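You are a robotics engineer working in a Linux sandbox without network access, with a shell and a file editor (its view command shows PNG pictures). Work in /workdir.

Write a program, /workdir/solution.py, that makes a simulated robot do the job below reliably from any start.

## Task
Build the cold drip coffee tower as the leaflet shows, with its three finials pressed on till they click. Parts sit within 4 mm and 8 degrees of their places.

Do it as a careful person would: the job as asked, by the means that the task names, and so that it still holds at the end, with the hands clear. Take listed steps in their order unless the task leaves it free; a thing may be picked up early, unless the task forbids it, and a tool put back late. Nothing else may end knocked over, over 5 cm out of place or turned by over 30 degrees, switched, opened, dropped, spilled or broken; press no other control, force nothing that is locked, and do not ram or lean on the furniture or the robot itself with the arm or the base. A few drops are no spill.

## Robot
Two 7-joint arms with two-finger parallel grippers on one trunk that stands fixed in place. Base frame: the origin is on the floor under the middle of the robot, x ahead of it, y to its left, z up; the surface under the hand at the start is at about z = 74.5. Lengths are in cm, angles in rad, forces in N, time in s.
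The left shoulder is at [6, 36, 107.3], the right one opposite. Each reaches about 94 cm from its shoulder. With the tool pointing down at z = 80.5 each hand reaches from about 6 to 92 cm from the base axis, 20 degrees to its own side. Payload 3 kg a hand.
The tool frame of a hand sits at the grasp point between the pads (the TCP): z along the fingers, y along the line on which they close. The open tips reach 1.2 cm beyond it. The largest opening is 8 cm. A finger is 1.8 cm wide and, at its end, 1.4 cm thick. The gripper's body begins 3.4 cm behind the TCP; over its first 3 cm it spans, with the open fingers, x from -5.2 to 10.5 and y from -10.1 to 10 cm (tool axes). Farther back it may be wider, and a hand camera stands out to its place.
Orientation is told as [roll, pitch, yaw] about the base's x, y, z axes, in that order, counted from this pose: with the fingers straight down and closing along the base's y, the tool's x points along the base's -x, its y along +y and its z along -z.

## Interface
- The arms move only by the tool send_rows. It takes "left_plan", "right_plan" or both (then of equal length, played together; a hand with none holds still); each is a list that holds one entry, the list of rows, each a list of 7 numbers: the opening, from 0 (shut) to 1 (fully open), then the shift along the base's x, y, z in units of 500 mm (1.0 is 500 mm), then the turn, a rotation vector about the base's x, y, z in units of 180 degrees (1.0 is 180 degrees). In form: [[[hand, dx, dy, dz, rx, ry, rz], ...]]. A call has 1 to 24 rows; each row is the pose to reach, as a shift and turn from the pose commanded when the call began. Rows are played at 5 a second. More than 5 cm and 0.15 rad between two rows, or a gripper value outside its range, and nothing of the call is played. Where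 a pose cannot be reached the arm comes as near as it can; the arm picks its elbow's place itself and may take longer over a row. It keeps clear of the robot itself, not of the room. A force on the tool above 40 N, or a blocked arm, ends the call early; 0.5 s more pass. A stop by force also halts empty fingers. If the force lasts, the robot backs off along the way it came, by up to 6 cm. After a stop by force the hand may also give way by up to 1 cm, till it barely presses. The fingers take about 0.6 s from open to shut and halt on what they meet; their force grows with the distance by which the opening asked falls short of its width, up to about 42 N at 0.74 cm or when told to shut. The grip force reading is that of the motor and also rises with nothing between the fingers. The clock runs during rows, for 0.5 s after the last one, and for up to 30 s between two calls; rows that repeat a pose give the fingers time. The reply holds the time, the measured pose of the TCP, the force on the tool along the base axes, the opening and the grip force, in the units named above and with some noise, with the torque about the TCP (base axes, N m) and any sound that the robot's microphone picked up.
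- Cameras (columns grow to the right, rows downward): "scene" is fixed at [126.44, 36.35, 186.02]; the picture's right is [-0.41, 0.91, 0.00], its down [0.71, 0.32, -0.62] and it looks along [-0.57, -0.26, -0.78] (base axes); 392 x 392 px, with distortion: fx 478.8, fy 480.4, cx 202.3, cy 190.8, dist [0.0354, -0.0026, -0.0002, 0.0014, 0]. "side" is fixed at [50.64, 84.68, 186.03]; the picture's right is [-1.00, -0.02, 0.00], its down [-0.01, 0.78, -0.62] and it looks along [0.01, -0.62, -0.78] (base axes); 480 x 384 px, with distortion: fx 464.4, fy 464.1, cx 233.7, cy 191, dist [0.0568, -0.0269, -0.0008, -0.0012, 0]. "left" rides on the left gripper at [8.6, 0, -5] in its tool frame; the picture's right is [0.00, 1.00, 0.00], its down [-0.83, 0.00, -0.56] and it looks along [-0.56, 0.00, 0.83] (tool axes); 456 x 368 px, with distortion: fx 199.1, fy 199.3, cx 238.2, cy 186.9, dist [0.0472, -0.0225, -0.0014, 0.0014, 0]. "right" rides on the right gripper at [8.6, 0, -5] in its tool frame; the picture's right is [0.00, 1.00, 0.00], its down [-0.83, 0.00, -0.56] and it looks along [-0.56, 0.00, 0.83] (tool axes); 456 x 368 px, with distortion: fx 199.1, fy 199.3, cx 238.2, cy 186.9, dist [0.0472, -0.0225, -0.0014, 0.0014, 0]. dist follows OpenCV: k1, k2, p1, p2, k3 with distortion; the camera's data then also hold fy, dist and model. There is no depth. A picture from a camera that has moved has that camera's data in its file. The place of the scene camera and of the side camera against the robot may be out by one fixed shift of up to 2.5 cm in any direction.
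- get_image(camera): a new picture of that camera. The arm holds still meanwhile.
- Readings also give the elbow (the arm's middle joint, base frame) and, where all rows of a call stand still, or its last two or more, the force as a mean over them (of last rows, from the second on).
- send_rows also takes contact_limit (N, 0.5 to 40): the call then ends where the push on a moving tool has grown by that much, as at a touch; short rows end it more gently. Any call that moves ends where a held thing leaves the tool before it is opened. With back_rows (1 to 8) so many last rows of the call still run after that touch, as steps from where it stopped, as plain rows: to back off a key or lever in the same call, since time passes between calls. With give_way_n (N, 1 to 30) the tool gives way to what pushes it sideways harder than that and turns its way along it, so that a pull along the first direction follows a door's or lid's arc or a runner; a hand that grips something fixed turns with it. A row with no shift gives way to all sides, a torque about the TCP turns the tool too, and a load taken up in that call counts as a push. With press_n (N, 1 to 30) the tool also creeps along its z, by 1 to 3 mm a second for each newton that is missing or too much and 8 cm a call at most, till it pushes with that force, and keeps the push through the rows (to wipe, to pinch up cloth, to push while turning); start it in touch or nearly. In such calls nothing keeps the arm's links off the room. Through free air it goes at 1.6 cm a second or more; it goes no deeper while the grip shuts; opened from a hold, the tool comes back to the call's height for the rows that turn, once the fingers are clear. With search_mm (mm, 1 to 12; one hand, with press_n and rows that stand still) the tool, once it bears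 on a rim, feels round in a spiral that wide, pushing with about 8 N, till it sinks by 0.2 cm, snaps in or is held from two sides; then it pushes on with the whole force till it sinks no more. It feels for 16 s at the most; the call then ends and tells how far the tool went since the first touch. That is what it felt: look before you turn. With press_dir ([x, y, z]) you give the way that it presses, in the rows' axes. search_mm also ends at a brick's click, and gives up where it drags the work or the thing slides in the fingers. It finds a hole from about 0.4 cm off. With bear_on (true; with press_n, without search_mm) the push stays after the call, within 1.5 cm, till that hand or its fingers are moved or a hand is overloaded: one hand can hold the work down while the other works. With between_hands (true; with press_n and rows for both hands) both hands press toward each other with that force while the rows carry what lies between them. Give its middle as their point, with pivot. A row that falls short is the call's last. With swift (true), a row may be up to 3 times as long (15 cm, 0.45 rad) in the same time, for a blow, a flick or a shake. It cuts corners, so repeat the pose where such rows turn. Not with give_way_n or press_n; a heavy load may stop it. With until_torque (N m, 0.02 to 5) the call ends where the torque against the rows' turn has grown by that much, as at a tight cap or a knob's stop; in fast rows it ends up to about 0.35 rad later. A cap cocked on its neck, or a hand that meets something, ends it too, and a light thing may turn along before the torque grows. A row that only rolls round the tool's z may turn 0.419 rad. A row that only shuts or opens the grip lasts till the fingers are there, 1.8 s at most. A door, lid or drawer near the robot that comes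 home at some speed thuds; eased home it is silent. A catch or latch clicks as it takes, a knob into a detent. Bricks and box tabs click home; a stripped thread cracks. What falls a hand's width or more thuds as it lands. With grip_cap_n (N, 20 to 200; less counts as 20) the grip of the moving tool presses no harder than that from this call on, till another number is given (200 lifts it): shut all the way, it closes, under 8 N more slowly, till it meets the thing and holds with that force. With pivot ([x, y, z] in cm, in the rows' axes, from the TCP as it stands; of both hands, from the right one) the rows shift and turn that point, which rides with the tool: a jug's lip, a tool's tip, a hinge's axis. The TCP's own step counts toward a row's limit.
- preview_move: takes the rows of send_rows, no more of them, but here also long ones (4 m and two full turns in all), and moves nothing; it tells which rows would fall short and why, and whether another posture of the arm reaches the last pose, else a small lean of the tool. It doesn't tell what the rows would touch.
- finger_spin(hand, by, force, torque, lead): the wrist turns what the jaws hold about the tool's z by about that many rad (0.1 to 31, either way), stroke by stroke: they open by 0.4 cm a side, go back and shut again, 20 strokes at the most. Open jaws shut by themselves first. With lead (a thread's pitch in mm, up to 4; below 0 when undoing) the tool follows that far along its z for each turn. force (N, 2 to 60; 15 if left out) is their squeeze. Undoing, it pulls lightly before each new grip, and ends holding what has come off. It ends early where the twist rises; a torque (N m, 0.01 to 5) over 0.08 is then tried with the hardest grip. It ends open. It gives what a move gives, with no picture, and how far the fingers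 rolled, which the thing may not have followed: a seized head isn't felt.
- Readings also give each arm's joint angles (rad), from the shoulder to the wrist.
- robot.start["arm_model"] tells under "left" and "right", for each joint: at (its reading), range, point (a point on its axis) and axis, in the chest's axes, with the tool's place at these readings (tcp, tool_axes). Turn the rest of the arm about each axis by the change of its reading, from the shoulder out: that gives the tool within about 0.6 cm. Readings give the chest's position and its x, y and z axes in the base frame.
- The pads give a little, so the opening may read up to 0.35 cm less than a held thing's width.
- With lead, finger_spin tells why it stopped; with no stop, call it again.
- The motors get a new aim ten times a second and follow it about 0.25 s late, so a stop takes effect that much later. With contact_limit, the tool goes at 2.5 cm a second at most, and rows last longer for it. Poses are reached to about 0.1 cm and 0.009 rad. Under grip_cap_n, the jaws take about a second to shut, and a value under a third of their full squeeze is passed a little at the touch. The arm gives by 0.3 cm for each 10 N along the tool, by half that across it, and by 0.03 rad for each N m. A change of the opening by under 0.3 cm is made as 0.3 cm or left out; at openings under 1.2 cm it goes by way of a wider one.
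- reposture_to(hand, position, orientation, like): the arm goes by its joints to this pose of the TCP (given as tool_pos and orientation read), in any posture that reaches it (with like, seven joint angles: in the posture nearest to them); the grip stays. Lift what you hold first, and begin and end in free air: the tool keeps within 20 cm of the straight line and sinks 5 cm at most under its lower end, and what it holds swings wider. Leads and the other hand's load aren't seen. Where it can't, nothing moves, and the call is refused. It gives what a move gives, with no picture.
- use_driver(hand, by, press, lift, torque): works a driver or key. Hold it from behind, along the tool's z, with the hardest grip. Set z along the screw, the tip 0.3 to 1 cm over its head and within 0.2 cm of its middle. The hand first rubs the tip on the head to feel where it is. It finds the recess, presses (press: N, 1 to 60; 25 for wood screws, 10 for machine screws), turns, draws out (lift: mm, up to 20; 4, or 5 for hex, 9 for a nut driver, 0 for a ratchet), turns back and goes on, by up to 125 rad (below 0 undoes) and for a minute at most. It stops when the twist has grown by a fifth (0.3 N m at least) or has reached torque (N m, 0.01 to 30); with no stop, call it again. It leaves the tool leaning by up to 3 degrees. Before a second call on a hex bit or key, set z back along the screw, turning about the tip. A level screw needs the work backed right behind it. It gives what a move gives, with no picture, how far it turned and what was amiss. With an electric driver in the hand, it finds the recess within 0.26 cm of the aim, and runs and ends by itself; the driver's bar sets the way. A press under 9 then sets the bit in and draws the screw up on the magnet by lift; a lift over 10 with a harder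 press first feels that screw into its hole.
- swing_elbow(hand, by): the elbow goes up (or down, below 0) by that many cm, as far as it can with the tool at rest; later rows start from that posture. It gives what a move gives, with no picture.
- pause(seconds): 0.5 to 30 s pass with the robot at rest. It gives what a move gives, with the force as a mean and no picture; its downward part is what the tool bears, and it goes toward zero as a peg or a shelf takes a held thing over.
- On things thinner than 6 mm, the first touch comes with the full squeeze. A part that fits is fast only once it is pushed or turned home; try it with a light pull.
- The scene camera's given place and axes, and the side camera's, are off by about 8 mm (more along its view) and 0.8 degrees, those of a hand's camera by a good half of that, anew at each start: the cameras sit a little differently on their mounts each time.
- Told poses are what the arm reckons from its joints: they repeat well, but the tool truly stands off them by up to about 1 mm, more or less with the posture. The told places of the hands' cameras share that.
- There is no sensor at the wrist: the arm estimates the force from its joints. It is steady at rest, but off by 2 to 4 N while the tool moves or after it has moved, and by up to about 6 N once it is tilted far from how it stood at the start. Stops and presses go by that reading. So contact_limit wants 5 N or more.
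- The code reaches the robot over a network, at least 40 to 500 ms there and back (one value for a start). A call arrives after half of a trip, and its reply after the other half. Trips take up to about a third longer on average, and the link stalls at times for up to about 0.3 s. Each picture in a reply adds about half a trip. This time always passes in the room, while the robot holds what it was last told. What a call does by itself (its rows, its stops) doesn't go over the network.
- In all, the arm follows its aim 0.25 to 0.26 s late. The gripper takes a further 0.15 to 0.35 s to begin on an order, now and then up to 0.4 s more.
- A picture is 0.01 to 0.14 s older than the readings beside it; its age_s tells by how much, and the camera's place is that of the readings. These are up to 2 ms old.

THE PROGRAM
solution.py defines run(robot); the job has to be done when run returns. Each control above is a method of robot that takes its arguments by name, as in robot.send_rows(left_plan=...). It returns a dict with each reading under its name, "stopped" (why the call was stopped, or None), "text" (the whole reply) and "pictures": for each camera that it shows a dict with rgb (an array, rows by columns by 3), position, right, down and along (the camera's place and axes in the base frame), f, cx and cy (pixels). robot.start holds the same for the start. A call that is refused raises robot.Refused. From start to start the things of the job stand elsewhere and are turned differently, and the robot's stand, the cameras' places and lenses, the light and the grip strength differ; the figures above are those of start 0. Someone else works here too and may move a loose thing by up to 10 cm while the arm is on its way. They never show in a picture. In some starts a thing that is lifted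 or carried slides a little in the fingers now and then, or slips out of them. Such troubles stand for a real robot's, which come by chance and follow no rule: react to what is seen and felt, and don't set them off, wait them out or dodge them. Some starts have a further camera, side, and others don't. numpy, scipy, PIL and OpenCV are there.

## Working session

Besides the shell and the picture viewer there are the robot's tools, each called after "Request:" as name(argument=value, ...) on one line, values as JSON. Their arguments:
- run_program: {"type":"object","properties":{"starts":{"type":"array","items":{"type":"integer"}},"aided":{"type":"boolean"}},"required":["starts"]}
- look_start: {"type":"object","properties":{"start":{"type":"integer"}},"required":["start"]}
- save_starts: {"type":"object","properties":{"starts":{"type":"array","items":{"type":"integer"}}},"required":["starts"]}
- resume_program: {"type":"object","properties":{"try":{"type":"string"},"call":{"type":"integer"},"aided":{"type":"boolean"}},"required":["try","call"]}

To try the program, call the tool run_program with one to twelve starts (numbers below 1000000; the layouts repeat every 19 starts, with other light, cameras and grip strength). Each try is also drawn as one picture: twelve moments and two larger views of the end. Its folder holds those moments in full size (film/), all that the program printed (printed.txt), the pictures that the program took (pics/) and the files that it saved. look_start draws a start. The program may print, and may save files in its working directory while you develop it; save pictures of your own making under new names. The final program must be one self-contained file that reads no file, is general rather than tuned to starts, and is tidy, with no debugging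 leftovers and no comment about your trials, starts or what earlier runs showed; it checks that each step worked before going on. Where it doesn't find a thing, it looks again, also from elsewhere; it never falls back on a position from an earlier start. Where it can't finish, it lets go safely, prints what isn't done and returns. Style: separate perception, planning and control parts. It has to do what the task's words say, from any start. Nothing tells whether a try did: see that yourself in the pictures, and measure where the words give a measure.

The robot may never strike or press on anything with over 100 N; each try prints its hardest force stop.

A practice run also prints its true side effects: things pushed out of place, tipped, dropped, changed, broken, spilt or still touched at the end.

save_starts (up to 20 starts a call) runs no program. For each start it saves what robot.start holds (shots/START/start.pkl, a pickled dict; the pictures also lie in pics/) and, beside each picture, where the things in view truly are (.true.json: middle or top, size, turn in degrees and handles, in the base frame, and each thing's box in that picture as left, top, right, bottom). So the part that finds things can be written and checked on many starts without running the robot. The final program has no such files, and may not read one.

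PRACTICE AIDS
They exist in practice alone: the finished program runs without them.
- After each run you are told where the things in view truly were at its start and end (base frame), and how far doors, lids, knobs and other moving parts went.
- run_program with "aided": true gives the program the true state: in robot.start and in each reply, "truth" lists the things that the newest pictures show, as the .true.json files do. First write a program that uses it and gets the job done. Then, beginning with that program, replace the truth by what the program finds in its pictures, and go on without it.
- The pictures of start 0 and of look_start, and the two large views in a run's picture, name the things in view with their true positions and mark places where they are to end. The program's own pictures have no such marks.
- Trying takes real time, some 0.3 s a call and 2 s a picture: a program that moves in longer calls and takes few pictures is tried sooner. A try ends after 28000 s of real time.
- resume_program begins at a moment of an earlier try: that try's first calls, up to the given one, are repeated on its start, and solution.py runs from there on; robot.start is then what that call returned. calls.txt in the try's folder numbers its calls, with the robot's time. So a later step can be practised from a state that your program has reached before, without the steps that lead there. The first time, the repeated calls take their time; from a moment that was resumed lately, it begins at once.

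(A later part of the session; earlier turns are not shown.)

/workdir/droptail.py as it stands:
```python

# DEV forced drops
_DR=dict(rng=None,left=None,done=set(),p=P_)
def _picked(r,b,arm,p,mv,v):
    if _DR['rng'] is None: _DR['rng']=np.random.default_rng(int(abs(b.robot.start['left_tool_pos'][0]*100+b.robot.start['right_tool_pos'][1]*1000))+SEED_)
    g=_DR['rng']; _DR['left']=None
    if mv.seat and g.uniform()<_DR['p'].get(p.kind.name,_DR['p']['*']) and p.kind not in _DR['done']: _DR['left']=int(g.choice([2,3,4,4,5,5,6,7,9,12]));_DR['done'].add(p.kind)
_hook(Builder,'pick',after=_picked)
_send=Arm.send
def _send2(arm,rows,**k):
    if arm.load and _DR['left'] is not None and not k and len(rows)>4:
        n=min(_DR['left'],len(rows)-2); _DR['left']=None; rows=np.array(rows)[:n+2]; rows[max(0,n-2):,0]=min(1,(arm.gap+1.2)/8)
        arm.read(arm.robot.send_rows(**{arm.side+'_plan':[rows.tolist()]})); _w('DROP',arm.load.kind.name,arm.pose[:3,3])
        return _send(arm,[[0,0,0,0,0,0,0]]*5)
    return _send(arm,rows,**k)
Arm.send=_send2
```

```bash
cd /workdir && ls && wc -l src/*.py && cat mk.py && awk 'length>120 {c[FILENAME]++} END{for(f in c) print f, c[f]}' src/*.py
```

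```text
__pycache__
ba.py
cache
cam.py
dev.py
devtail.py
droptail.py
e40.py
e41.py
e42.py
e43.py
e44.py
e45.py
e46.py
e47.py
e48.py
e49.py
e50.py
e51.py
e52.py
e53.py
e54.py
e55.py
e56.py
e57.py
e58.py
e59.py
ed.py
explib.py
geo.py
lay.py
lg.sh
main.py
mk.py
mounts.pkl
o1.txt
o2.txt
ph.py
pics
prof.py
rp.py
runs
sheet.py
shots
show.py
solution.py
src
src_013
src_014
src_024
src_old
start0
t1.py
t10.py
t11.py
t12.py
t13.py
t14.py
t15.py
t16.py
t17.py
t18.py
t19.py
t2.py
t20.py
t21.py
t22.py
t23.py
t24.py
t25.py
t26.py
t27.py
t28.py
t29.py
t3.py
t30.py
t31.py
t32.py
t33.py
t34.py
t35.py
t36.py
t37.py
t38.py
t39.py
t4.py
t40.py
t41.py
t42.py
t43.py
t44.py
t45.py
t46.py
t47.py
t48.py
t49.py
t5.py
t50.py
t51.py
t52.py
t53.py
t54.py
t55.py
t56.py
t57.py
t58.py
t6.py
t7.py
t8.py
t9.py
u1.py
u2.py
u3.py
u4.py
u5.py
u6.py
up.py
v
xp.py
xp2.py
xtail.py
   100 src/a_head.py
   323 src/b_kit.py
   155 src/c_cam.py
   150 src/d_fit.py
   116 src/e_col.py
   455 src/f_find.py
   161 src/g_track.py
    95 src/h_kin.py
   163 src/i_clear.py
   260 src/j_plan.py
   127 src/k_arm.py
   608 src/l_build.py
  2713 total
import glob,sys
s=''.join(open(f).read() for f in sorted(glob.glob('/workdir/src/*.py')))
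open('/workdir/main.py','w').write(s)
if 'dev' in sys.argv: open('/workdir/solution.py','w').write(s+open('/workdir/devtail.py').read())
if 'final' in sys.argv: open('/workdir/solution.py','w').write(s)
if 'drop' in sys.argv: open('/workdir/solution.py','w').write(s+open('/workdir/devtail.py').read()+open('/workdir/droptail.py').read().replace('P_)',sys.argv[2]+')').replace('SEED_',sys.argv[3]))
src/g_track.py 1
src/f_find.py 10
src/h_kin.py 1
src/c_cam.py 1
src/l_build.py 3
src/e_col.py 3
src/d_fit.py 2
src/i_clear.py 4
```

```bash
cd /workdir && cat src/a_head.py src/b_kit.py
```

```text
"""Builds the cold drip coffee tower with two arms and the cameras on their hands.

Lengths are in cm, angles in rad, forces in N. A pose is a 4 x 4 matrix in the
robot's base frame. The z axis of a part is its axis of revolution and its origin
is the end that is lowest in the finished tower.

The file has five sections: geometry, the kit, perception, planning and control.
"""
import contextlib
import functools
import heapq
import itertools
import operator
from dataclasses import dataclass, field, replace

import cv2
import numpy as np
from scipy import ndimage
from scipy.spatial.transform import Rotation

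# ======================================================================================
# Geometry
# ======================================================================================

EX, EY, UP = np.eye(3)
TOOL_DOWN = np.diag([-1.0, 1.0, -1.0])


def unit(v):
    v = np.asarray(v, float)
    return v / np.maximum(np.linalg.norm(v, axis=-1, keepdims=True), 1e-12)


def turn(rotvec):
    return Rotation.from_rotvec(rotvec).as_matrix()


def rotvec(axes):
    return Rotation.from_matrix(axes).as_rotvec()


def make_pose(position=(0, 0, 0), axes=np.eye(3)):
    position, axes = np.asarray(position, float), np.asarray(axes, float)
    pose = np.zeros(np.broadcast_shapes(position.shape[:-1], axes.shape[:-2]) + (4, 4))
    pose[..., :3, :3], pose[..., :3, 3], pose[..., 3, 3] = axes, position, 1
    return pose


def inverse(pose):
    back = np.swapaxes(pose[..., :3, :3], -1, -2)
    return make_pose(-(back @ pose[..., :3, 3:])[..., 0], back)


def shifted(pose, shift):
    return make_pose(pose[..., :3, 3] + shift, pose[..., :3, :3])


def to_world(pose, points):
    return points @ np.swapaxes(pose[..., :3, :3], -1, -2) + pose[..., None, :3, 3]


def to_local(pose, points):
    return (points - pose[:3, 3]) @ pose[:3, :3]


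def heading(angle):
    return np.stack([np.cos(angle), np.sin(angle), np.zeros_like(angle, float)], -1)


def tilted(tilt, count):
    """Directions all round that lean by the tilt from the vertical."""
    return np.sin(tilt) * heading(np.arange(count) * 2 * np.pi / count) + np.cos(tilt) * UP


def swing(start, end):
    """The shortest rotation that takes one direction into another."""
    cross = np.cross(start, end)
    sine = np.linalg.norm(cross, axis=-1, keepdims=True)
    cosine = np.sum(start * end, -1, keepdims=True)
    return turn(np.where(sine > 1e-9, unit(cross), EX) * np.arctan2(sine, cosine))


def angle_between(a, b):
    return np.arccos(np.clip(np.sum(a * b, -1), -1, 1))


def tool_axes(yaw, pitch=0.0):
    """The fingers point down, pitched so that the camera looks more steeply, then yawed."""
    return turn(UP * yaw) @ turn(EY * pitch) @ TOOL_DOWN


def spun(angles):
    """Poses that turn about their own z axis."""
    return make_pose(axes=turn(np.multiply.outer(angles, UP)))


def lattice(*ranges):
    return np.stack(np.meshgrid(*ranges, indexing="ij"), -1)


# ======================================================================================
# The kit
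# ======================================================================================

TABLE, MAT, BOARD, DARK, LIGHT, BRASS, GLASS, WHITE, SHADE = range(9)
LOOKS_LIKE = {BOARD: [BOARD, DARK], DARK: [DARK, BOARD], LIGHT: [LIGHT, DARK], BRASS: [BRASS, LIGHT, DARK, WHITE],
              GLASS: [GLASS, WHITE], WHITE: [WHITE, GLASS], SHADE: [DARK]}
PIN_CIRCLE = 6.2
PIN_PLACES = PIN_CIRCLE * heading(np.radians([0.0, 120.0, 240.0]))


class Solid:
    """A solid of revolution from its outline: rows of radius, height and the colour up to the next row."""

    STEP, MARGIN = 0.05, 4.0

    def __init__(self, outline, offset=(0, 0, 0)):
        self.corners = np.array(outline, float)[:, :2]
        self.colours = np.array(outline)[:, 2].astype(int)
        self.offset = np.array(offset, float)
        self.sides = np.roll(self.corners, -1, 0) - self.corners
        self.normals = unit(self.sides[:, ::-1] * [1, -1])
        self.real = (self.corners[:, 0] > 0) | (self.sides[:, 0] > 0)
        self.low = np.array([0, self.corners[:, 1].min() - self.MARGIN])
        self.high = self.corners.max(0) + self.MARGIN
        grid = lattice(*[np.arange(a, b + self.STEP, self.STEP) for a, b in zip(self.low, self.high)])
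        distance, inside = np.full(grid.shape[:2], np.inf), np.zeros(grid.shape[:2], bool)
        for start, side in zip(self.corners[self.real], self.sides[self.real]):
            along = np.clip((grid - start) @ side / (side @ side), 0, 1)
            distance = np.minimum(distance, np.linalg.norm(grid - start - along[..., None] * side, axis=-1))
            if side[1]:
                share = (grid[..., 1] + 1e-4 - start[1]) / side[1]
                inside ^= (share >= 0) & (share < 1) & (grid[..., 0] < start[0] + share * side[0])
        self.field = np.where(inside, -distance, distance).astype(np.float32)

    def distance(self, points):
        """Signed distance to the surface."""
        local = points - self.offset.astype(points.dtype)
        row = np.hypot(local[..., 0], local[..., 1]) / self.STEP
        column = (local[..., 2] - float(self.low[1])) / self.STEP
        rows, columns = self.field.shape
        near_row, near_column = np.minimum(row, rows - 1), np.clip(column, 0, columns - 1)
        beyond = self.STEP * np.hypot(row - near_row, column - near_column)
        return self.field[(near_row + 0.5).astype(int), (near_column + 0.5).astype(int)] + beyond

    def surface(self, spacing):
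        """Points spread over the surface, with their normals, colours and areas."""
        points, normals, colours, areas = [], [], [], []
        for k in np.flatnonzero(self.real):
            count = max(1, round(np.linalg.norm(self.sides[k]) / spacing))
            for j in range(count):
                radius, height = self.corners[k] + self.sides[k] * (j + 0.5) / count
                around = max(3, round(2 * np.pi * radius / spacing))
                out = heading((np.arange(around) + 0.5 * j) * 2 * np.pi / around)
                points.append(self.offset + radius * out + height * UP)
                normals.append(self.normals[k, 0] * out + self.normals[k, 1] * UP)
                colours.append(np.full(around, self.colours[k]))
                areas.append(np.full(around, 2 * np.pi * radius * np.linalg.norm(self.sides[k]) / count / around))
        return [np.concatenate(values) for values in (points, normals, colours, areas)]


@dataclass(eq=False)
class Kind:
    """What all parts of one sort have in common."""
    name: str
    solids: list
    rings: tuple = ()  # further circles that show as edges: radius, height, x, y
    grips: tuple = ()  # where the jaws may close across the axis: height and width
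    makeshifts: tuple = ()  # the same, but only good for putting the part by
    rests: tuple = ((0, 0),)  # tilts in degrees at which it may be let go on the table, and at which it then settles
    keyed: bool = False  # whether its turn about its own axis matters

    def __post_init__(self):
        self.radius = self.solids[0].corners[:, 0].max()
        self.height = max(solid.corners[:, 1].max() for solid in self.solids)
        self.middle = UP * self.height / 2
        self.reach = float(np.hypot(self.radius, self.height / 2))
        spacing = np.clip(self.radius / 4, 0.45, 1.3)
        surfaces = [solid.surface(spacing) for solid in self.solids]
        self.skin, self.normals, self.colours, _ = map(np.concatenate, zip(*surfaces))
        labels = np.concatenate([surface[2] + 10 * k for k, surface in enumerate(surfaces)])
        self.patches = [labels == label for label in np.unique(labels)]  # one for each colour of each solid
        self.colour = int(np.bincount(self.colours)[:SHADE].argmax())

    def rest_height(self, axes):
        """How high the middle is when the part lies on a flat top with its axis along these directions."""
        radius, height = (self.solids[0].corners - [0, self.height / 2]).T
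        rise = axes[..., 2:]
        return (radius * np.sqrt(np.maximum(1 - rise ** 2, 0)) - height * rise).max(-1)

    def distance(self, points):
        return np.min([solid.distance(points) for solid in self.solids], 0)


def post_kind(name, body, length, colour):
    outline = [(0, 0, BRASS), (0.98, 0, BRASS), (0.98, 1.65, colour), (0.98, body, colour), (0.48, body, BRASS),
               (0.48, length - 0.2, BRASS), (0.32, length, BRASS), (0, length, BRASS)]
    return Kind(name, [Solid(outline)], grips=((body - 0.6, 2.0), (body - 1.6, 2.0), (body / 2, 2.0)),
                makeshifts=((0.6, 2.0), (body / 4, 2.0), (body * 0.7, 2.0)), rests=((0, 0), (90, 90)))


def vessel_kind(name, nozzle, shoulder, radius, length):
    """A glass with a nozzle and a neck below its shoulder, and a brass band round its mouth."""
    outline = [*nozzle, (1.65, shoulder - 1.1, GLASS), (1.65, shoulder, GLASS), (radius - 0.2, shoulder, GLASS),
               (radius, shoulder + 0.22, GLASS), (radius, length - 0.3, BRASS), (radius, length, BRASS),
               (radius - 0.23, length, BRASS), (radius - 0.23, length - 0.3, GLASS), (0, length - 0.3, GLASS)]
    return Kind(name, [Solid(outline)], grips=((length - 1.6, 2 * radius), (length - 2.8, 2 * radius)),
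                makeshifts=((shoulder + 1.0, 2 * radius), (shoulder + 2.4, 2 * radius)), rests=((90, 90), (70, 90)))


BASE = Kind("base", [
    Solid([(0, 0, SHADE), (8.8, 0, BOARD), (8.8, 1.85, BOARD), (8.45, 2.2, BOARD), (0, 2.2, BOARD)]),
    Solid([(3.22, 2.2, BRASS), (3.67, 2.2, BRASS), (3.67, 2.7, BRASS), (3.22, 2.7, BRASS)]),
    *[Solid([(0, 2.2, BRASS), (0.48, 2.2, BRASS), (0.48, 3.5, BRASS), (0.32, 3.7, BRASS), (0, 3.7, BRASS)], place)
      for place in PIN_PLACES],
], keyed=True)
DECK = Kind("deck", [Solid([(2.02, 0, BOARD), (7.67, 0, BOARD), (7.67, 0.65, BOARD), (7.55, 0.8, BOARD),
                            (2.02, 0.8, BOARD)])], rings=tuple((0.53, 0.8, x, y) for x, y, _ in PIN_PLACES), keyed=True)
SHORT_POST = post_kind("short post", 10.5, 12.7, DARK)
LONG_POST = post_kind("long post", 12.2, 13.9, LIGHT)
CARAFE = Kind("carafe", [Solid([
    (0, 0, GLASS), (2.8, 0, GLASS), (3.0, 0.2, GLASS), (3.0, 4.92, GLASS), (2.34, 6.45, BOARD), (2.34, 7.11, BOARD),
    (2.16, 7.11, GLASS), (2.32, 7.6, GLASS), (2.08, 7.6, GLASS), (1.93, 7.25, BOARD), (1.93, 6.6, GLASS),
    (0, 6.6, GLASS)])], grips=((4.6, 6.0), (3.6, 6.0)), makeshifts=((0.9, 6.0), (2.2, 6.0)),
    rests=((0, 0), (90, 90), (15, 0), (70, 90)))
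GROUNDS_GLASS = vessel_kind("grounds glass", [(0, 0, WHITE), (0.35, 0, WHITE), (0.35, 0.7, WHITE), (1.4, 1.3, GLASS)],
                            2.6, 2.8, 8.9)
FLASK = vessel_kind("flask", [(0, 0, BRASS), (0.2, 0, BRASS), (0.2, 0.8, BRASS), (0.57, 1.0, BRASS),
                              (0.57, 2.35, BRASS), (1.3, 2.7, GLASS)], 4.0, 3.0, 11.9)
STONE = Kind("filter stone", [Solid([
    (0, 0, WHITE), (2.15, 0, WHITE), (2.35, 0.33, WHITE), (2.27, 0.5, WHITE), (0.2, 0.5, GLASS), (0.2, 6.1, GLASS),
    (0.7, 6.1, GLASS), (0.7, 7.0, GLASS), (0.5, 7.2, GLASS), (0, 7.2, GLASS)])], 
    grips=((7.25, 1.4), (6.7, 1.4)), makeshifts=((0.3, 4.7),), rests=((0, 0), (20, 0), (104, 104), (80, 104)))
LID = Kind("lid", [Solid([
    (0, 0, BOARD), (2.4, 0, BOARD), (2.7, 0.3, BOARD), (2.7, 0.8, BOARD), (3.08, 0.8, BOARD), (3.08, 1.18, BOARD),
    (2.9, 1.38, BOARD), (0.88, 1.38, BOARD), (0.88, 2.66, BOARD), (0.6, 3.0, BOARD), (0, 3.0, BOARD)])],
    grips=((2.75, 1.76),), makeshifts=((1.0, 6.16),), rests=((0, 0), (22, 0), (45, 0), (62, 0), (145, 145)))
FINIAL = Kind("finial", [Solid([
    (0, 0, DARK), (0.52, 0, BRASS), (0.98, 0, BRASS), (0.98, 1.27, BRASS), (0.85, 1.55, BRASS), (0.67, 1.79, BRASS),
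    (0.33, 2.01, BRASS), (0, 2.1, BRASS)])], 
    grips=((1.4, 2.0), (1.15, 2.0)), rests=((0, 0), (90, 90), (17, 0), (107, 90), (159, 90)))
HOLDER = Kind("holder", [Solid([(1.9, 0, LIGHT), (2.7, 0, LIGHT), (2.7, 3.5, LIGHT), (1.9, 3.5, SHADE)])])
PEG = Kind("peg", [Solid([(0, 0, LIGHT), (0.45, 0, LIGHT), (0.45, 1.2, LIGHT), (0, 1.2, LIGHT)])])


@dataclass(eq=False)
class Part:
    kind: Kind
    pose: np.ndarray
    score: float = 0.0  # how well the pictures bore this pose out, 0 to 1

    @property
    def axis(self):
        return self.pose[:3, 2]

    @property
    def centre(self):
        return self.pose[:3, 3] + self.axis * self.kind.height / 2

    @property
    def reach(self):
        return self.kind.reach

    def skin(self, count=40):
        """About so many points on the surface."""
        return to_world(self.pose, self.kind.skin[::1 + len(self.kind.skin) // count])

    def distance(self, points):
        return self.kind.distance(to_local(self.pose.astype(points.dtype), points))

    def patches(self, keen):
        """Groups of points on the surface, each with its own material or all that may show within it."""
        skin = to_world(self.pose, self.kind.skin + 0.2 * self.kind.normals)
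        groups = [(skin[chosen], self.kind.colours[chosen][0]) for chosen in self.kind.patches]
        return [(points, [own] if keen else LOOKS_LIKE[own]) for points, own in groups if own < SHADE or not keen]


class Prism:
    """A convex section in the local x-z plane, drawn out along y to both sides."""

    def __init__(self, pose, section, half_width):
        self.pose, self.half_width = pose, half_width
        self.section = np.array(section, np.float32)
        self.normals = unit((np.roll(self.section, -1, 0) - self.section)[:, ::-1] * [1, -1]).astype(np.float32)
        middle = (self.section.min(0) + self.section.max(0)) / 2
        self.centre = to_world(pose, np.array([[middle[0], 0, middle[1]]]))[0]
        self.reach = np.hypot(np.linalg.norm(self.section - middle, axis=1).max(), half_width)

    def distance(self, points):
        local = to_local(self.pose.astype(points.dtype), points)
        faces = (local[..., ::2] @ self.normals.T - (self.section * self.normals).sum(1)).max(-1)
        return np.maximum(faces, np.abs(local[..., 1]) - self.half_width)

    def corners(self):
        return to_world(self.pose, np.array([(x, y * self.half_width, z) for x, z in self.section for y in (-1, 1)]))

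    def patches(self, _):
        return [(self.corners(), list(range(BOARD, SHADE)))]


def haze(centre, reach, top):
    """The space up to some height, and to some reach round a place."""
    section = [(-reach, -30), (reach, -30), (reach, 0), (-reach, 0)]
    return Prism(make_pose([centre[0], centre[1], top]), section, reach)


MAT_HEIGHT = 1.0
BATTEN_SECTION, BATTEN_PLACES = [(-4.1, 0), (4.1, 0), (4.1, 1.2), (-4.1, 1.2)], (-3.5 * EY, 3.5 * EY)
LEAFLET_SECTION = [(-0.3, 0), (19.3, 0), (19.3, 1), (16.5, 27.2), (14.7, 27.2), (-0.3, 1)]
LEAFLET_HALF_WIDTH = 21.0


@dataclass
class Bench:
    """What is known of the table and of all that stands on it."""
    height: float
    outline: np.ndarray = None
    bare: np.ndarray = None  # places where the table or a mat was seen to be empty
    mats: list = field(default_factory=list)
    stands: list = field(default_factory=list)  # the pegs and battens on which posts and decks come
    hazes: list = field(default_factory=list)  # spaces anywhere within which a part may be
    fixtures: list = field(default_factory=list)
    parts: list = field(default_factory=list)

    def without(self, parts):
        return replace(self, parts=[part for part in self.parts if part not in parts])

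    def things(self, *without):
        return [thing for thing in self.fixtures + self.parts if not any(thing is other for other in without)]

    def obstacles(self, *without):
        return self.mats + self.stands + self.hazes + self.things(*without)

    def floor(self, points):
        """The height of the table or the mat under these points."""
        level = points * [1, 1, 0] + UP * (self.height + MAT_HEIGHT / 2)
        on_mats = sum((mat.distance(level) < 0 for mat in self.mats), np.zeros(level.shape[:-1]))
        return self.height + MAT_HEIGHT * (on_mats > 0)

    def perch(self, point):
        """The height of the base or the highest deck that lies under a point; 0 if none does."""
        boards = [part for part in self.parts if part.kind.keyed
                  and np.linalg.norm((point - part.centre)[:2]) < part.kind.radius]
        tops = [part.pose[2, 3] + part.kind.solids[0].corners[:, 1].max() for part in boards]
        return max([top for top in tops if top < point[2]], default=0)

    def inset(self, points):
        """How far within the table's edge these points lie."""
        inward = unit((np.roll(self.outline, -1, 0) - self.outline)[:, ::-1] * [-1, 1])
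        return (points[..., :2] @ inward.T - (self.outline * inward).sum(1)).min(-1)


@dataclass(eq=False)
class Seat:
    """A place in the tower."""
    kind: Kind
    place: np.ndarray  # of the part's origin, in the frame of the base
    entry: float = 0.0  # how far the part goes down from where it may first touch
    supports: tuple = ()  # the seats of the parts that guide it
    part: Part = None
    pressed: bool = False


class Tower:
    """The seats in the steps of the leaflet, and the parts that sit in them."""

    def __init__(self, base):
        self.foot = Seat(BASE, 0 * UP, part=base)
        carafe = Seat(CARAFE, 2.2 * UP, 0.5, (self.foot,))
        short_posts = [Seat(SHORT_POST, place + 2.2 * UP, 1.5, (self.foot,)) for place in PIN_PLACES]
        lower_deck = Seat(DECK, 12.7 * UP, 2.2, short_posts)
        glass = Seat(GROUNDS_GLASS, 10.9 * UP, 2.6, (lower_deck,))
        stone = Seat(STONE, 13.9 * UP, 5.9, (glass,))
        long_posts = [Seat(LONG_POST, post.place + 11.3 * UP, 1.4, (post,)) for post in short_posts]
        upper_deck = Seat(DECK, 25.7 * UP, 1.7, long_posts)
        finials = [Seat(FINIAL, post.place + 13.15 * UP, 0.75, (post,)) for post in long_posts]
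        flask = Seat(FLASK, 22.5 * UP, 4.0, (upper_deck,))
        lid = Seat(LID, 33.5 * UP, 0.8, (flask,))
        self.steps = [[carafe], short_posts, [lower_deck], [glass], [stone], long_posts, [upper_deck], finials,
                      [flask], [lid]]
        self.seats = [self.foot, *itertools.chain(*self.steps)]

    def parts(self):
        return [seat.part for seat in self.seats if seat.part]

    def ideal(self, seat):
        return self.foot.part.pose @ make_pose(seat.place)

    def goal(self, seat):
        """Where a part belongs, given how the parts that guide it sit."""
        guides = [other for other in seat.supports if other.part]
        offsets = [other.part.pose[:3, 3] - self.ideal(other)[:3, 3] for other in guides] or [0 * UP]
        return shifted(self.ideal(seat), np.mean(offsets, 0) * [1, 1, 0])

    def top(self):
        return max(part.pose[2, 3] + part.kind.height for part in self.parts())

    def admit(self, part, seat):
        """Enters a part in a seat if it sits there, and tells whether it does."""
        ideal = Part(seat.kind, self.goal(seat))
        if np.linalg.norm(part.centre - ideal.centre) > 0.4 or angle_between(part.axis, UP) > 0.12:
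            return False
        part.pose, seat.part = shifted(ideal.pose, (part.centre - ideal.centre) * [1, 1, 0]), part
        return True

    def take_out(self, part):
        """Frees the part's seat, if it has one. Gives how far it has to rise to come free."""
        for seat in self.seats:
            if seat.part is part:
                seat.part = None
                return seat.entry + 1.8
        return 0

    def last_in(self):
        """The parts that can be taken out again, in the order for that."""
        filled = [seat for seat in self.seats[:0:-1] if seat.part]
        return [seat.part for seat in itertools.takewhile(lambda seat: not seat.pressed, filled)]

    def distance(self, points):
        """How far these points lie from the tower's axis."""
        return np.linalg.norm((points - self.foot.part.centre)[..., :2], axis=-1)
```

```bash
cd /workdir && cat src/c_cam.py src/d_fit.py src/e_col.py
```

```text
# ======================================================================================
# Perception
# ======================================================================================

# ---- Cameras -------------------------------------------------------------------------

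CAMERA_IN_TOOL = make_pose([8.6, 0, -5], np.array([[0, 1, 0], [-0.8272, 0, -0.562], [-0.562, 0, 0.8272]]).T)
PAD_SPOTS = np.array([[0.2, -4.41, 0.11], [0.2, 4.41, 0.11]])  # middles of the open black pads
FINGER_BLOCKS = [((1.35, -0.7), ((-0.15, 1.55), (-0.15, 1.85))), ((-0.7, -5.0), ((-0.1, 1.85), (-0.3, 3.6)))]


def sample(image, pixels, interpolation=cv2.INTER_LINEAR):
    """The image's values at an array of pixels of any shape."""
    flat = pixels.reshape(-1, 2).astype(np.float32)
    padded = np.concatenate([flat, np.zeros((-len(flat) % 512 + 512, 2), np.float32)])
    values = cv2.remap(image, padded.reshape(-1, 512, 2), None, interpolation, borderMode=cv2.BORDER_REPLICATE)
    return values.reshape(len(padded), -1)[:len(flat)].reshape(pixels.shape[:-1] + image.shape[2:])


class View:
    """A picture from a hand camera, with the poses of the camera and the tool."""

    def __init__(self, picture, mount=np.eye(4), gap=8.0, load=None):
        self.rgb = picture["rgb"]
        self.size = np.array(self.rgb.shape[1::-1])
        self.focal = np.array([picture["f"], picture.get("fy", picture["f"])], float)
        self.centre = np.array([picture["cx"], picture["cy"]], float)
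        self.dist = np.array(picture.get("dist", np.zeros(5)), float)
        left, _, right = np.linalg.svd(np.array([picture["right"], picture["down"], picture["along"]], float).T)
        self.told = make_pose(picture["position"], left @ right)
        self.tool = self.told @ inverse(CAMERA_IN_TOOL)
        self.gap, self.load = gap, load  # the hand's opening, and the part in it with its pose in the tool
        self.edges = self.colours = self.clear = None
        self.set_mount(mount)

    def set_mount(self, mount):
        self.pose = self.told @ mount
        self.eye, self.clear = self.pose[:3, 3], None

    def project(self, points):
        local = (points - self.eye.astype(points.dtype)) @ self.pose[:3, :3].astype(points.dtype)
        depth = np.maximum(local[..., 2], 1e-3)
        x, y = np.clip(local[..., 0] / depth, -9, 9), np.clip(local[..., 1] / depth, -9, 9)
        k1, k2, p1, p2, k3 = self.dist.tolist()
        r2 = np.minimum(x * x + y * y, 2.6)
        gain = 1 + r2 * (k1 + r2 * (k2 + r2 * k3))
        u = x * gain + 2 * p1 * x * y + p2 * (r2 + 2 * x * x)
        v = y * gain + p1 * (r2 + 2 * y * y) + 2 * p2 * x * y
        return (np.stack([u, v], -1) * self.focal + self.centre).astype(points.dtype)

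    def rays(self, pixels):
        matrix = np.array([[self.focal[0], 0, self.centre[0]], [0, self.focal[1], self.centre[1]], [0, 0, 1]])
        flat = cv2.undistortPoints(np.asarray(pixels, float).reshape(-1, 1, 2), matrix, self.dist)[:, 0]
        return unit(np.c_[flat, np.ones(len(flat))] @ self.pose[:3, :3].T)

    def shows(self, pixels):
        """Which pixels lie within the picture and beside the hand."""
        if self.clear is None:
            clear = np.zeros(self.rgb.shape[:2], np.uint8)
            clear[4:-4, 4:-4] = 1
            for side, (depths, widths) in itertools.product((-1, 1), FINGER_BLOCKS):
                corners = [(x, side * (self.gap / 2 + y), z) for x in (-1.05, 1.05) for z, ys in zip(depths, widths) for y in ys]
                hull = cv2.convexHull(self.project(to_world(self.tool, np.array(corners))).round().astype(np.int32))
                cv2.fillConvexPoly(clear, hull, 0)
            clear[-20:] = 0
            self.clear = clear
        return sample(self.clear, pixels, cv2.INTER_NEAREST) > 0


def find_pads(views):
    """Where the two black finger pads lie in the pictures of an open hand."""
    top = int(views[0].project(to_world(views[0].tool, PAD_SPOTS))[0, 1]) - 66
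    brightness = np.median([view.rgb[top:top + 115] for view in views], 0).max(2)
    spots = []
    for guess in views[0].project(to_world(views[0].tool, PAD_SPOTS)):
        first = int(guess[0]) - 70
        window = brightness[:, first:first + 140]
        dark, light = np.percentile(window, [3, 50])
        share = np.clip(((dark + light) / 2 - window) / (0.3 * (light - dark)) + 0.5, 0, 1)
        labels, _ = ndimage.label(share > 0.5)
        largest = labels == 1 + np.argmax(np.bincount(labels.ravel())[1:])
        row, column = ndimage.center_of_mass(share * ndimage.binary_dilation(largest))
        spots.append([first + column, top + row])
    return np.array(spots)


def table_texture(view, grid, blur):
    """The table's pattern as this view shows it on a grid, and how far to trust each cell."""
    pixels = view.project(grid)
    grey = sample(np.log(view.rgb.mean(2, dtype=np.float32) + 12), pixels, cv2.INTER_CUBIC)
    band = cv2.GaussianBlur(grey, (0, 0), blur) - cv2.GaussianBlur(grey, (0, 0), 2.5 * blur)
    band /= np.sqrt(cv2.blur(band * band, (int(12 * blur) | 1,) * 2) + 1e-4)
    steep = -unit(grid - view.eye)[..., 2] > 0.55
    return band, (view.shows(pixels) & steep).astype(np.float32)


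def table_equations(views, middle, height, step, blur):
    """Normal equations for the mount (6) and the table's height that make the views agree."""
    span = np.arange(-40, 40, step)
    grid = lattice(middle[0] + span, middle[1] + span, [height])[:, :, 0].astype(np.float32)
    bands, seen = map(np.array, zip(*[table_texture(view, grid, blur) for view in views]))
    window = (int(12 * blur) | 1,) * 2
    trust = seen.copy()
    for _ in range(2):
        total = (bands * trust).sum(0)
        for i, band in enumerate(bands):
            others = total - band * trust[i]
            match = cv2.blur(band * others, window) / np.sqrt(cv2.blur(others * others, window) + 0.05)
            trust[i] = seen[i] * np.clip((match - 0.45) / 0.35, 0.001, 1)
    weight = trust.sum(0) + 1e-6
    mosaic = (bands * trust).sum(0) / weight
    slope = np.stack(np.gradient(mosaic, step), -1)
    cells = (weight > 1.5) & (np.linalg.norm(slope, axis=-1) > 0.4 / (blur * step))
    slope, trust = slope[cells], trust[:, cells]
    error = bands[:, cells] - mosaic[cells]
    trust = trust / (1 + (error / 0.7) ** 2)
    rows = []
    for view in views:
        ray = grid[cells] - view.eye
        pull = np.c_[slope, -(slope * ray[:, :2]).sum(1) / ray[:, 2]]
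        rows.append(np.c_[-pull @ view.pose[:3, :3], -np.cross(ray, pull) @ view.pose[:3, :3], pull[:, 2]])
    rows = np.array(rows)
    rows -= (rows * trust[..., None]).sum(0) / (trust.sum(0) + 1e-6)[:, None]
    rows, error, trust = rows.reshape(-1, 7), error.ravel(), trust.ravel() * 0.05 / blur ** 2
    return (rows * trust[:, None]).T @ rows, (rows * trust[:, None]).T @ error


def pad_equations(view, pads):
    """Normal equations for the mount that put the finger pads where the pictures show them."""
    spots = to_world(view.tool, PAD_SPOTS)
    now = view.project(spots)
    rows = np.zeros((4, 7))
    for k, nudge in enumerate(np.eye(6) * 1e-4):
        moved = view.pose @ inverse(make_pose(nudge[:3], turn(nudge[3:]))) @ inverse(view.pose)
        rows[:, k] = (view.project(to_world(moved, spots)) - now).ravel() / 1e-4
    return 4 * rows.T @ rows, 4 * rows.T @ (now - pads).ravel()


def calibrate(views, table_z):
    """How a hand camera truly sits on its mount, and the table's height; corrects the views."""
    pads, mount = find_pads(views), np.eye(4)
    middle = np.mean([view.eye for view in views], 0)
    damping = np.diag([1, 1, 1, 3e3, 3e3, 3e3, 1.0])
    for step, blur in [(None, None)] + [(0.4, 1.6)] * 3 + [(0.3, 1.2)] * 3 + [(0.2, 1.0)] * 3:
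        matrix, vector = pad_equations(views[0], pads)
        if step:
            more = table_equations(views, middle, table_z, step, blur)
            matrix, vector = matrix + more[0], vector + more[1]
        change = -np.linalg.solve(matrix + damping * (1 if step else [1, 1, 1, 1e4, 1e4, 1e4, 1]), vector)
        mount, table_z = mount @ make_pose(change[:3], turn(change[3:6])), table_z + change[6]
        for view in views:
            view.set_mount(mount)
    return mount, table_z


# ---- Fitting a part to the edges in pictures -----------------------------------------

COARSE_TO_FINE, FINE = (3.0, 2.0, 1.2, 0.8, 0.6), (1.2, 0.8, 0.6)  # how far off an edge may be, in pixels
SIGHT_STEPS = np.r_[0.15, 0.3, 0.5, 0.75, np.arange(1.0, 8, 0.5), np.arange(8.0, 30, 0.8)].astype(np.float32)


def hidden(points, eye, things):
    """Which of the points lie behind one of the things, seen from the eye."""
    lengths = np.linalg.norm(eye - points, axis=1)
    towards = (eye - points) / lengths[:, None]
    covered = np.zeros(len(points), bool)
    for thing in things:
        along = np.clip(((thing.centre - points) * towards).sum(1), 0, lengths)
        near = ~covered & (np.linalg.norm(points + along[:, None] * towards - thing.centre, axis=1) < thing.reach)
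        if near.any():
            steps = SIGHT_STEPS[(SIGHT_STEPS > along[near].min() - thing.reach) & (SIGHT_STEPS < along[near].max() + thing.reach)]
            steps = np.minimum(steps, lengths[near, None] - 2)
            probes = (points[near, None] + steps[..., None] * towards[near, None]).astype(np.float32)
            covered[near] = (thing.distance(probes) < -0.06).any(1)
    return covered


def load_of(view):
    return [Part(view.load.kind, view.tool @ view.load.pose)] if view.load else []


def circle(radius, centre, spacing):
    count = int(np.clip(2 * np.pi * radius / spacing, 10, 64))
    out = heading(np.arange(count) * 2 * np.pi / count)
    return centre + radius * out, np.cross(UP, out), out


def contour(kind, eye, spacing):
    """Where the part has edges when seen from the eye, in its own frame: points and tangents."""
    points, tangents = [], []
    for solid in kind.solids:
        rel = eye - solid.offset
        off_axis, bearing = max(np.hypot(*rel[:2]), 1e-6), np.arctan2(rel[1], rel[0])
        for k, (radius, height) in enumerate(solid.corners):
            normal, before = solid.normals[k], solid.normals[k - 1]
            bend = before[0] * normal[1] - before[1] * normal[0]
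            if radius > 0 and (bend > 0.1 or solid.colours[k] != solid.colours[k - 1]):
                at, along, out = circle(radius, solid.offset + height * UP, spacing)
                facing = [((n[0] * out + n[1] * UP) * (eye - at)).sum(1) > 0 for n in (normal, before)]
                crisp = bend > 0.65 or solid.colours[k] != solid.colours[k - 1]
                shows = facing[0] | facing[1] if crisp else facing[0] ^ facing[1]
                points.append(at[shows]), tangents.append(along[shows])
            length = np.linalg.norm(solid.sides[k])
            if solid.real[k] and normal[0] > 0.3 and length > 0.3:
                count = max(1, round(length / spacing))
                radii, heights = (solid.corners[k] + np.outer(np.arange(count) + 0.5, solid.sides[k]) / count).T
                cosine = (radii - normal[1] * (rel[2] - heights) / normal[0]) / off_axis
                exists = np.abs(cosine) < 0.95
                for sign in (-1, 1):
                    out = heading(bearing + sign * np.arccos(cosine[exists]))
                    points.append(solid.offset + radii[exists, None] * out + heights[exists, None] * UP)
                    tangents.append((solid.sides[k, 0] * out + solid.sides[k, 1] * UP) / length)
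    for radius, height, x, y in kind.rings:
        at, along, _ = circle(radius, np.array([x, y, height]), spacing / 2)
        points.append(at), tangents.append(along)
    return np.concatenate(points), np.concatenate(tangents)


def visible_contour(parts, carrier, view, things):
    """The stretches of the parts' contours that this view shows: points and tangents in the carrier's frame."""
    points, tangents, placed = [], [], [Part(part.kind, carrier @ part.pose) for part in parts]
    for part, there in zip(parts, placed):
        spacing = max(0.2, 4.5 * np.linalg.norm(view.eye - there.centre) / view.focal[0])
        at, along = contour(part.kind, to_local(there.pose, view.eye), spacing)
        points.append(to_world(part.pose, at))
        tangents.append(along @ part.pose[:3, :3].T)
    points, tangents = np.concatenate(points), np.concatenate(tangents)
    world = to_world(carrier, points)
    shows = view.shows(view.project(world))
    shows[shows] = ~hidden(world[shows], view.eye, placed + things)
    return points[shows], tangents[shows]


def edge_image(view):
    """The picture in channels in which a step's size tells how plain an edge is."""
    if view.edges is None:
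        red, green, blue = np.moveaxis(np.sqrt(view.rgb.astype(np.float32) + 8), -1, 0)
        view.edges = np.dstack([(red + green + blue) / 3, 1.5 * (red - green), green - blue])
    return view.edges


def find_edges(view, points, tangents, span):
    """Searches across the contour. Gives its normals in the picture and the three best edges for each point."""
    pixels = view.project(points)
    along = unit(view.project(points + 0.01 * tangents) - pixels)
    across = along[:, ::-1] * [1, -1]
    offsets = np.arange(-span - 1.25, span + 1.3, 0.5)
    strips = pixels[:, None, None] + offsets[:, None, None] * across[:, None, None] + np.array([[-1.0], [0], [1]]) * along[:, None, None]
    values = sample(edge_image(view), strips, cv2.INTER_CUBIC).mean(2)
    step = np.linalg.norm(values[:, 3:] - values[:, :-3], axis=-1)
    before, middle, after = step[:, :-2], step[:, 1:-1], step[:, 2:]
    peaks = np.where((middle > before) & (middle >= after), middle, 0)
    where = offsets[1:-4] + 0.75 + 0.25 * (before - after) / np.minimum(before - 2 * middle + after, -1e-6)
    best = np.argsort(-peaks, axis=1)[:, :3]
    strength = np.take_along_axis(peaks, best, 1) ** 2
    return across, np.take_along_axis(where, best, 1) * (strength > 0), strength / (strength + 0.6 ** 2)


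def pixel_slopes(view, points, across):
    """How far a point's image moves along the normal for each cm that it moves along x, y, z."""
    moved = view.project(points[:, None] + 0.01 * np.eye(3)) - view.project(points)[:, None]
    return (moved * across[:, None]).sum(-1) / 0.01


def fit_parts(parts, views, things, stiffness, blurs=COARSE_TO_FINE, carriers=None):
    """Moves parts as one rigid body till their contours lie on the edges in the views.

    The stiffness ties them to where they are: 6 x 6, for a shift of the first one's middle and
    a turn about that. With carriers, one pose for each view, their poses are relative to these.
    Gives the motion and the share of the contours that lies on edges.
    """
    screens = [things + ([] if carriers else load_of(view)) for view in views]
    carriers, pivot, motion = carriers or [np.eye(4)] * len(views), parts[0].centre, np.eye(4)
    for stage, blur in enumerate(blurs):
        if stage in (0, 2):
            contours = [visible_contour(parts, c @ motion, view, s) for view, c, s in zip(views, carriers, screens)]
        centre, found = to_world(motion, pivot[None])[0], []
        for view, carrier, (points, tangents) in zip(views, carriers, contours):
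            if len(points):
                placed = carrier @ motion
                world = to_world(placed, points)
                across, offsets, strengths = find_edges(view, world, tangents @ placed[:3, :3].T, np.ceil(2.5 * blur))
                slopes = pixel_slopes(view, world, across) @ carrier[:3, :3]
                found.append((np.c_[slopes, np.cross(to_world(motion, points) - centre, slopes)], offsets, strengths))
        if not found:
            return np.eye(4), 0.0
        rows, offsets, strengths = map(np.concatenate, zip(*found))
        drift, change = np.r_[centre - pivot, rotvec(motion[:3, :3])], np.zeros(6)
        for _ in range(4):
            likeness = strengths * np.exp(-0.5 * ((offsets - (rows @ change)[:, None]) / blur) ** 2)
            weights = likeness / (likeness.sum(1, keepdims=True) + 0.15) / max(blur, 0.8) ** 2
            change = np.linalg.solve((rows.T * weights.sum(1)) @ rows + stiffness,
                                     rows.T @ (weights * offsets).sum(1) - stiffness @ drift)
        axes = turn(change[3:]) @ motion[:3, :3]
        motion = make_pose(centre + change[:3] - axes @ pivot, axes)
    return motion, float(likeness.max(1).mean())


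def spring(shifts, turns, lever=(0, 0, 0)):
    """A stiffness from how far a pose may be off along and about the three axes, at a lever from the middle."""
    carry = np.eye(6)
    carry[:3, 3:] = np.cross(lever, np.eye(3))
    return carry.T @ np.diag(1 / np.r_[np.broadcast_to(shifts, 3), np.broadcast_to(turns, 3)] ** 2) @ carry


# ---- Colours -------------------------------------------------------------------------

# Each material is a few bell curves over brightness, red against green and green against
# blue (all logarithmic): material, weight, three means, three spreads, three correlations.
TONES = np.array([
    (TABLE, 0.10, 4.46, 0.368, 0.355, 0.212, 0.071, 0.075, -0.69, -0.61, 0.91),
    (TABLE, 0.31, 4.67, 0.363, 0.392, 0.134, 0.042, 0.064, -0.57, -0.27, 0.75),
    (TABLE, 0.68, 4.80, 0.329, 0.344, 0.099, 0.040, 0.049, -0.49, -0.28, 0.80),
    (TABLE, 2.91, 5.00, 0.291, 0.353, 0.096, 0.044, 0.057, -0.83, -0.53, 0.80),
    (MAT, 0.14, 4.87, 0.216, 0.342, 0.190, 0.055, 0.056, -0.75, -0.73, 0.76),
    (MAT, 1.86, 5.16, 0.149, 0.307, 0.093, 0.025, 0.031, -0.85, -0.81, 0.80),
    (BOARD, 0.16, 4.33, 0.501, 0.428, 0.163, 0.044, 0.060, -0.43, -0.16, 0.74),
    (BOARD, 0.35, 4.51, 0.438, 0.353, 0.131, 0.059, 0.065, -0.52, -0.41, 0.91),
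    (BOARD, 0.49, 4.81, 0.308, 0.232, 0.159, 0.070, 0.053, -0.87, -0.76, 0.93),
    (DARK, 0.70, 3.32, 0.712, 0.661, 0.186, 0.072, 0.132, -0.70, 0.48, -0.30),
    (DARK, 0.30, 3.98, 0.507, 0.615, 0.360, 0.115, 0.264, -0.90, -0.60, 0.65),
    (LIGHT, 0.49, 4.28, 0.478, 0.722, 0.207, 0.039, 0.084, -0.80, -0.84, 0.80),
    (LIGHT, 0.21, 4.74, 0.365, 0.551, 0.235, 0.084, 0.110, -0.95, -0.91, 0.94),
    (BRASS, 0.15, 3.88, 0.573, 1.366, 0.182, 0.080, 0.146, -0.81, 0.01, -0.08),
    (BRASS, 0.15, 4.26, 0.436, 0.863, 0.320, 0.095, 0.261, -0.87, -0.58, 0.47),
    (BRASS, 0.27, 4.65, 0.316, 0.813, 0.268, 0.085, 0.224, -0.92, -0.67, 0.74),
    (BRASS, 0.13, 5.24, 0.111, 0.459, 0.171, 0.067, 0.236, -0.88, -0.81, 0.76),
    (GLASS, 0.08, 4.84, 0.154, 0.399, 0.259, 0.062, 0.126, -0.72, 0.60, -0.37),
    (GLASS, 0.50, 4.89, 0.089, 0.239, 0.100, 0.032, 0.038, -0.23, 0.15, 0.66),
    (GLASS, 0.43, 5.04, 0.061, 0.181, 0.155, 0.025, 0.059, -0.70, -0.88, 0.78),
    (WHITE, 0.17, 5.24, 0.095, 0.184, 0.180, 0.041, 0.072, -0.88, -0.84, 0.91),
    (WHITE, 0.83, 5.46, 0.040, 0.101, 0.057, 0.024, 0.030, -0.24, -0.13, 0.33),
])
TONE_COVARIANCES = np.array([np.outer(t[5:8], t[5:8]) * [[1, t[8], t[9]], [t[8], 1, t[10]], [t[9], t[10], 1]] for t in TONES])
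CAST_SPREAD = np.diag([0.12, 0.03, 0.04]) ** 2  # how exposure and white balance vary between pictures


def tone_shares(tones, slack):
    """How far each bell curve, widened by the slack, accounts for each pixel's tone."""
    covariances = TONE_COVARIANCES + slack
    precisions = np.linalg.inv(covariances)
    means = TONES[:, 2:5] - TONES[:, 2:5].mean(0)
    tones = (tones - TONES[:, 2:5].mean(0)).astype(np.float32)
    pulls = np.einsum("kij,kj->ki", precisions, means)
    levels = np.log(TONES[:, 1]) - 0.5 * np.linalg.slogdet(covariances)[1] - 0.5 * (pulls * means).sum(1)
    terms = np.c_[(tones[:, :, None] * tones[:, None]).reshape(-1, 9), tones]
    exponents = terms @ np.c_[-0.5 * precisions.reshape(-1, 9), pulls].T.astype(np.float32) + levels.astype(np.float32)
    densities = np.exp(np.maximum(exponents, -30))
    return densities / (densities.sum(1, keepdims=True) + 0.3), precisions


def colour_image(view, table_z):
    """For each pixel, the likelihood (0 to 255) of each material."""
    if view.colours is None:
        red, green, blue = np.moveaxis(np.log(cv2.GaussianBlur(view.rgb.astype(np.float32), (0, 0), 0.6) + 10), -1, 0)
        tones = np.dstack([(red + green + blue) / 3, red - green, green - blue])
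        pixels = lattice(np.arange(4, view.size[0], 6), np.arange(4, view.size[1], 6)).reshape(-1, 2)
        rays = view.rays(pixels)
        hits = view.eye + rays * (table_z - view.eye[2]) / np.minimum(rays[:, 2:], -0.01)
        chosen = view.shows(pixels) & (hits[:, 0] > 22) & (hits[:, 0] < 105) & (np.abs(hits[:, 1]) < 65)
        few, cast = tones[pixels[chosen, 1], pixels[chosen, 0]], np.zeros(3)
        trusted = np.isin(TONES[:, 0], (TABLE, MAT, BOARD))
        for slack in (1, 0.5, 0.25, 0.1, 0.05, 0, 0, 0):
            shares, precisions = tone_shares(few - cast, slack * CAST_SPREAD)
            shares = shares * np.where(trusted, 0.02, 0.002)
            cast = np.linalg.solve(np.einsum("k,kij->ij", shares.sum(0), precisions) + np.linalg.inv(CAST_SPREAD),
                                   np.einsum("kij,kj->i", precisions, shares.T @ few - shares.sum(0)[:, None] * TONES[:, 2:5]))
        shares, _ = tone_shares(tones.reshape(-1, 3) - cast, 0.02 * CAST_SPREAD)
        materials = shares @ (255 * (TONES[:, :1] == np.arange(SHADE))).astype(np.float32)
        view.colours = materials.astype(np.uint8).reshape(*tones.shape[:2], SHADE)
    return view.colours


class Evidence:
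    """The colours in some views, less those that the known things and the floor account for.
    Keen evidence keeps all but their own colours, to show what lies on them."""

    def __init__(self, views, bench, known=(), keen=False):
        self.views, self.images = views, {}
        for view in views:
            colours = colour_image(view, bench.height)
            old = np.zeros(colours.shape, bool)
            for thing in [*known, *load_of(view)]:
                for points, materials in thing.patches(keen):
                    old[..., materials] |= self.silhouette(view, points)[..., None]
            if known:
                table = np.linspace(bench.outline, np.roll(bench.outline, -1, 0), 12).reshape(-1, 2)
                floor = ~self.silhouette(view, np.c_[table, np.full(len(table), bench.height)], -2)
                old[..., [BOARD, DARK, LIGHT, GLASS, WHITE]] |= floor[..., None]
            self.images[view] = np.dstack([colours * ~old, 255 - (colours * old).sum(2, dtype=np.uint8)])

    @staticmethod
    def silhouette(view, points, grow=2):
        """The pixels within the convex hull of some points."""
        local = to_local(view.pose, points)
        local[:, 2] = np.maximum(local[:, 2], 0.05)
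        hull = cv2.convexHull((local[:, :2] / local[:, 2:]).astype(np.float32))[:, 0]
        _, hull = cv2.intersectConvexConvex(hull, np.float32([[-1.4, -1.2], [1.4, -1.2], [1.4, 1.2], [-1.4, 1.2]])) if len(hull) > 2 else (0, None)
        mask = np.zeros(view.rgb.shape[:2], np.uint8)
        if hull is not None:
            rim = np.concatenate([np.linspace(a, b, 6) for a, b in zip(hull[:, 0], np.roll(hull[:, 0], -1, 0))])
            pixels = view.project(to_world(view.pose, np.c_[rim, np.ones(len(rim))])).round().astype(np.int32)
            cv2.fillPoly(mask, [pixels], 1)
            cv2.polylines(mask, [pixels], True, int(grow > 0), 2 * abs(grow))
        return mask > 0

    def at(self, points):
        """The likelihood (0 to 1) of each material at points in space, as a mean over the views.
        A view counts less where it shows a known thing, which may hide the point."""
        points = points.astype(np.float32)
        total = np.zeros(points.shape[:-1] + (SHADE + 1,), np.float32)
        for view, image in self.images.items():
            pixels = view.project(points)
            shows = view.shows(pixels)
            nearness = np.minimum(30 / np.linalg.norm(points[shows] - view.eye.astype(np.float32), axis=-1), 1.3) ** 2
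            values = sample(image, pixels[shows]).astype(np.float32)
            values[:, SHADE] += 0.35 * (255 - values[:, SHADE])
            total[shows] += values * nearness[:, None]
        return total[..., :SHADE] / (total[..., SHADE:] + 60)
```

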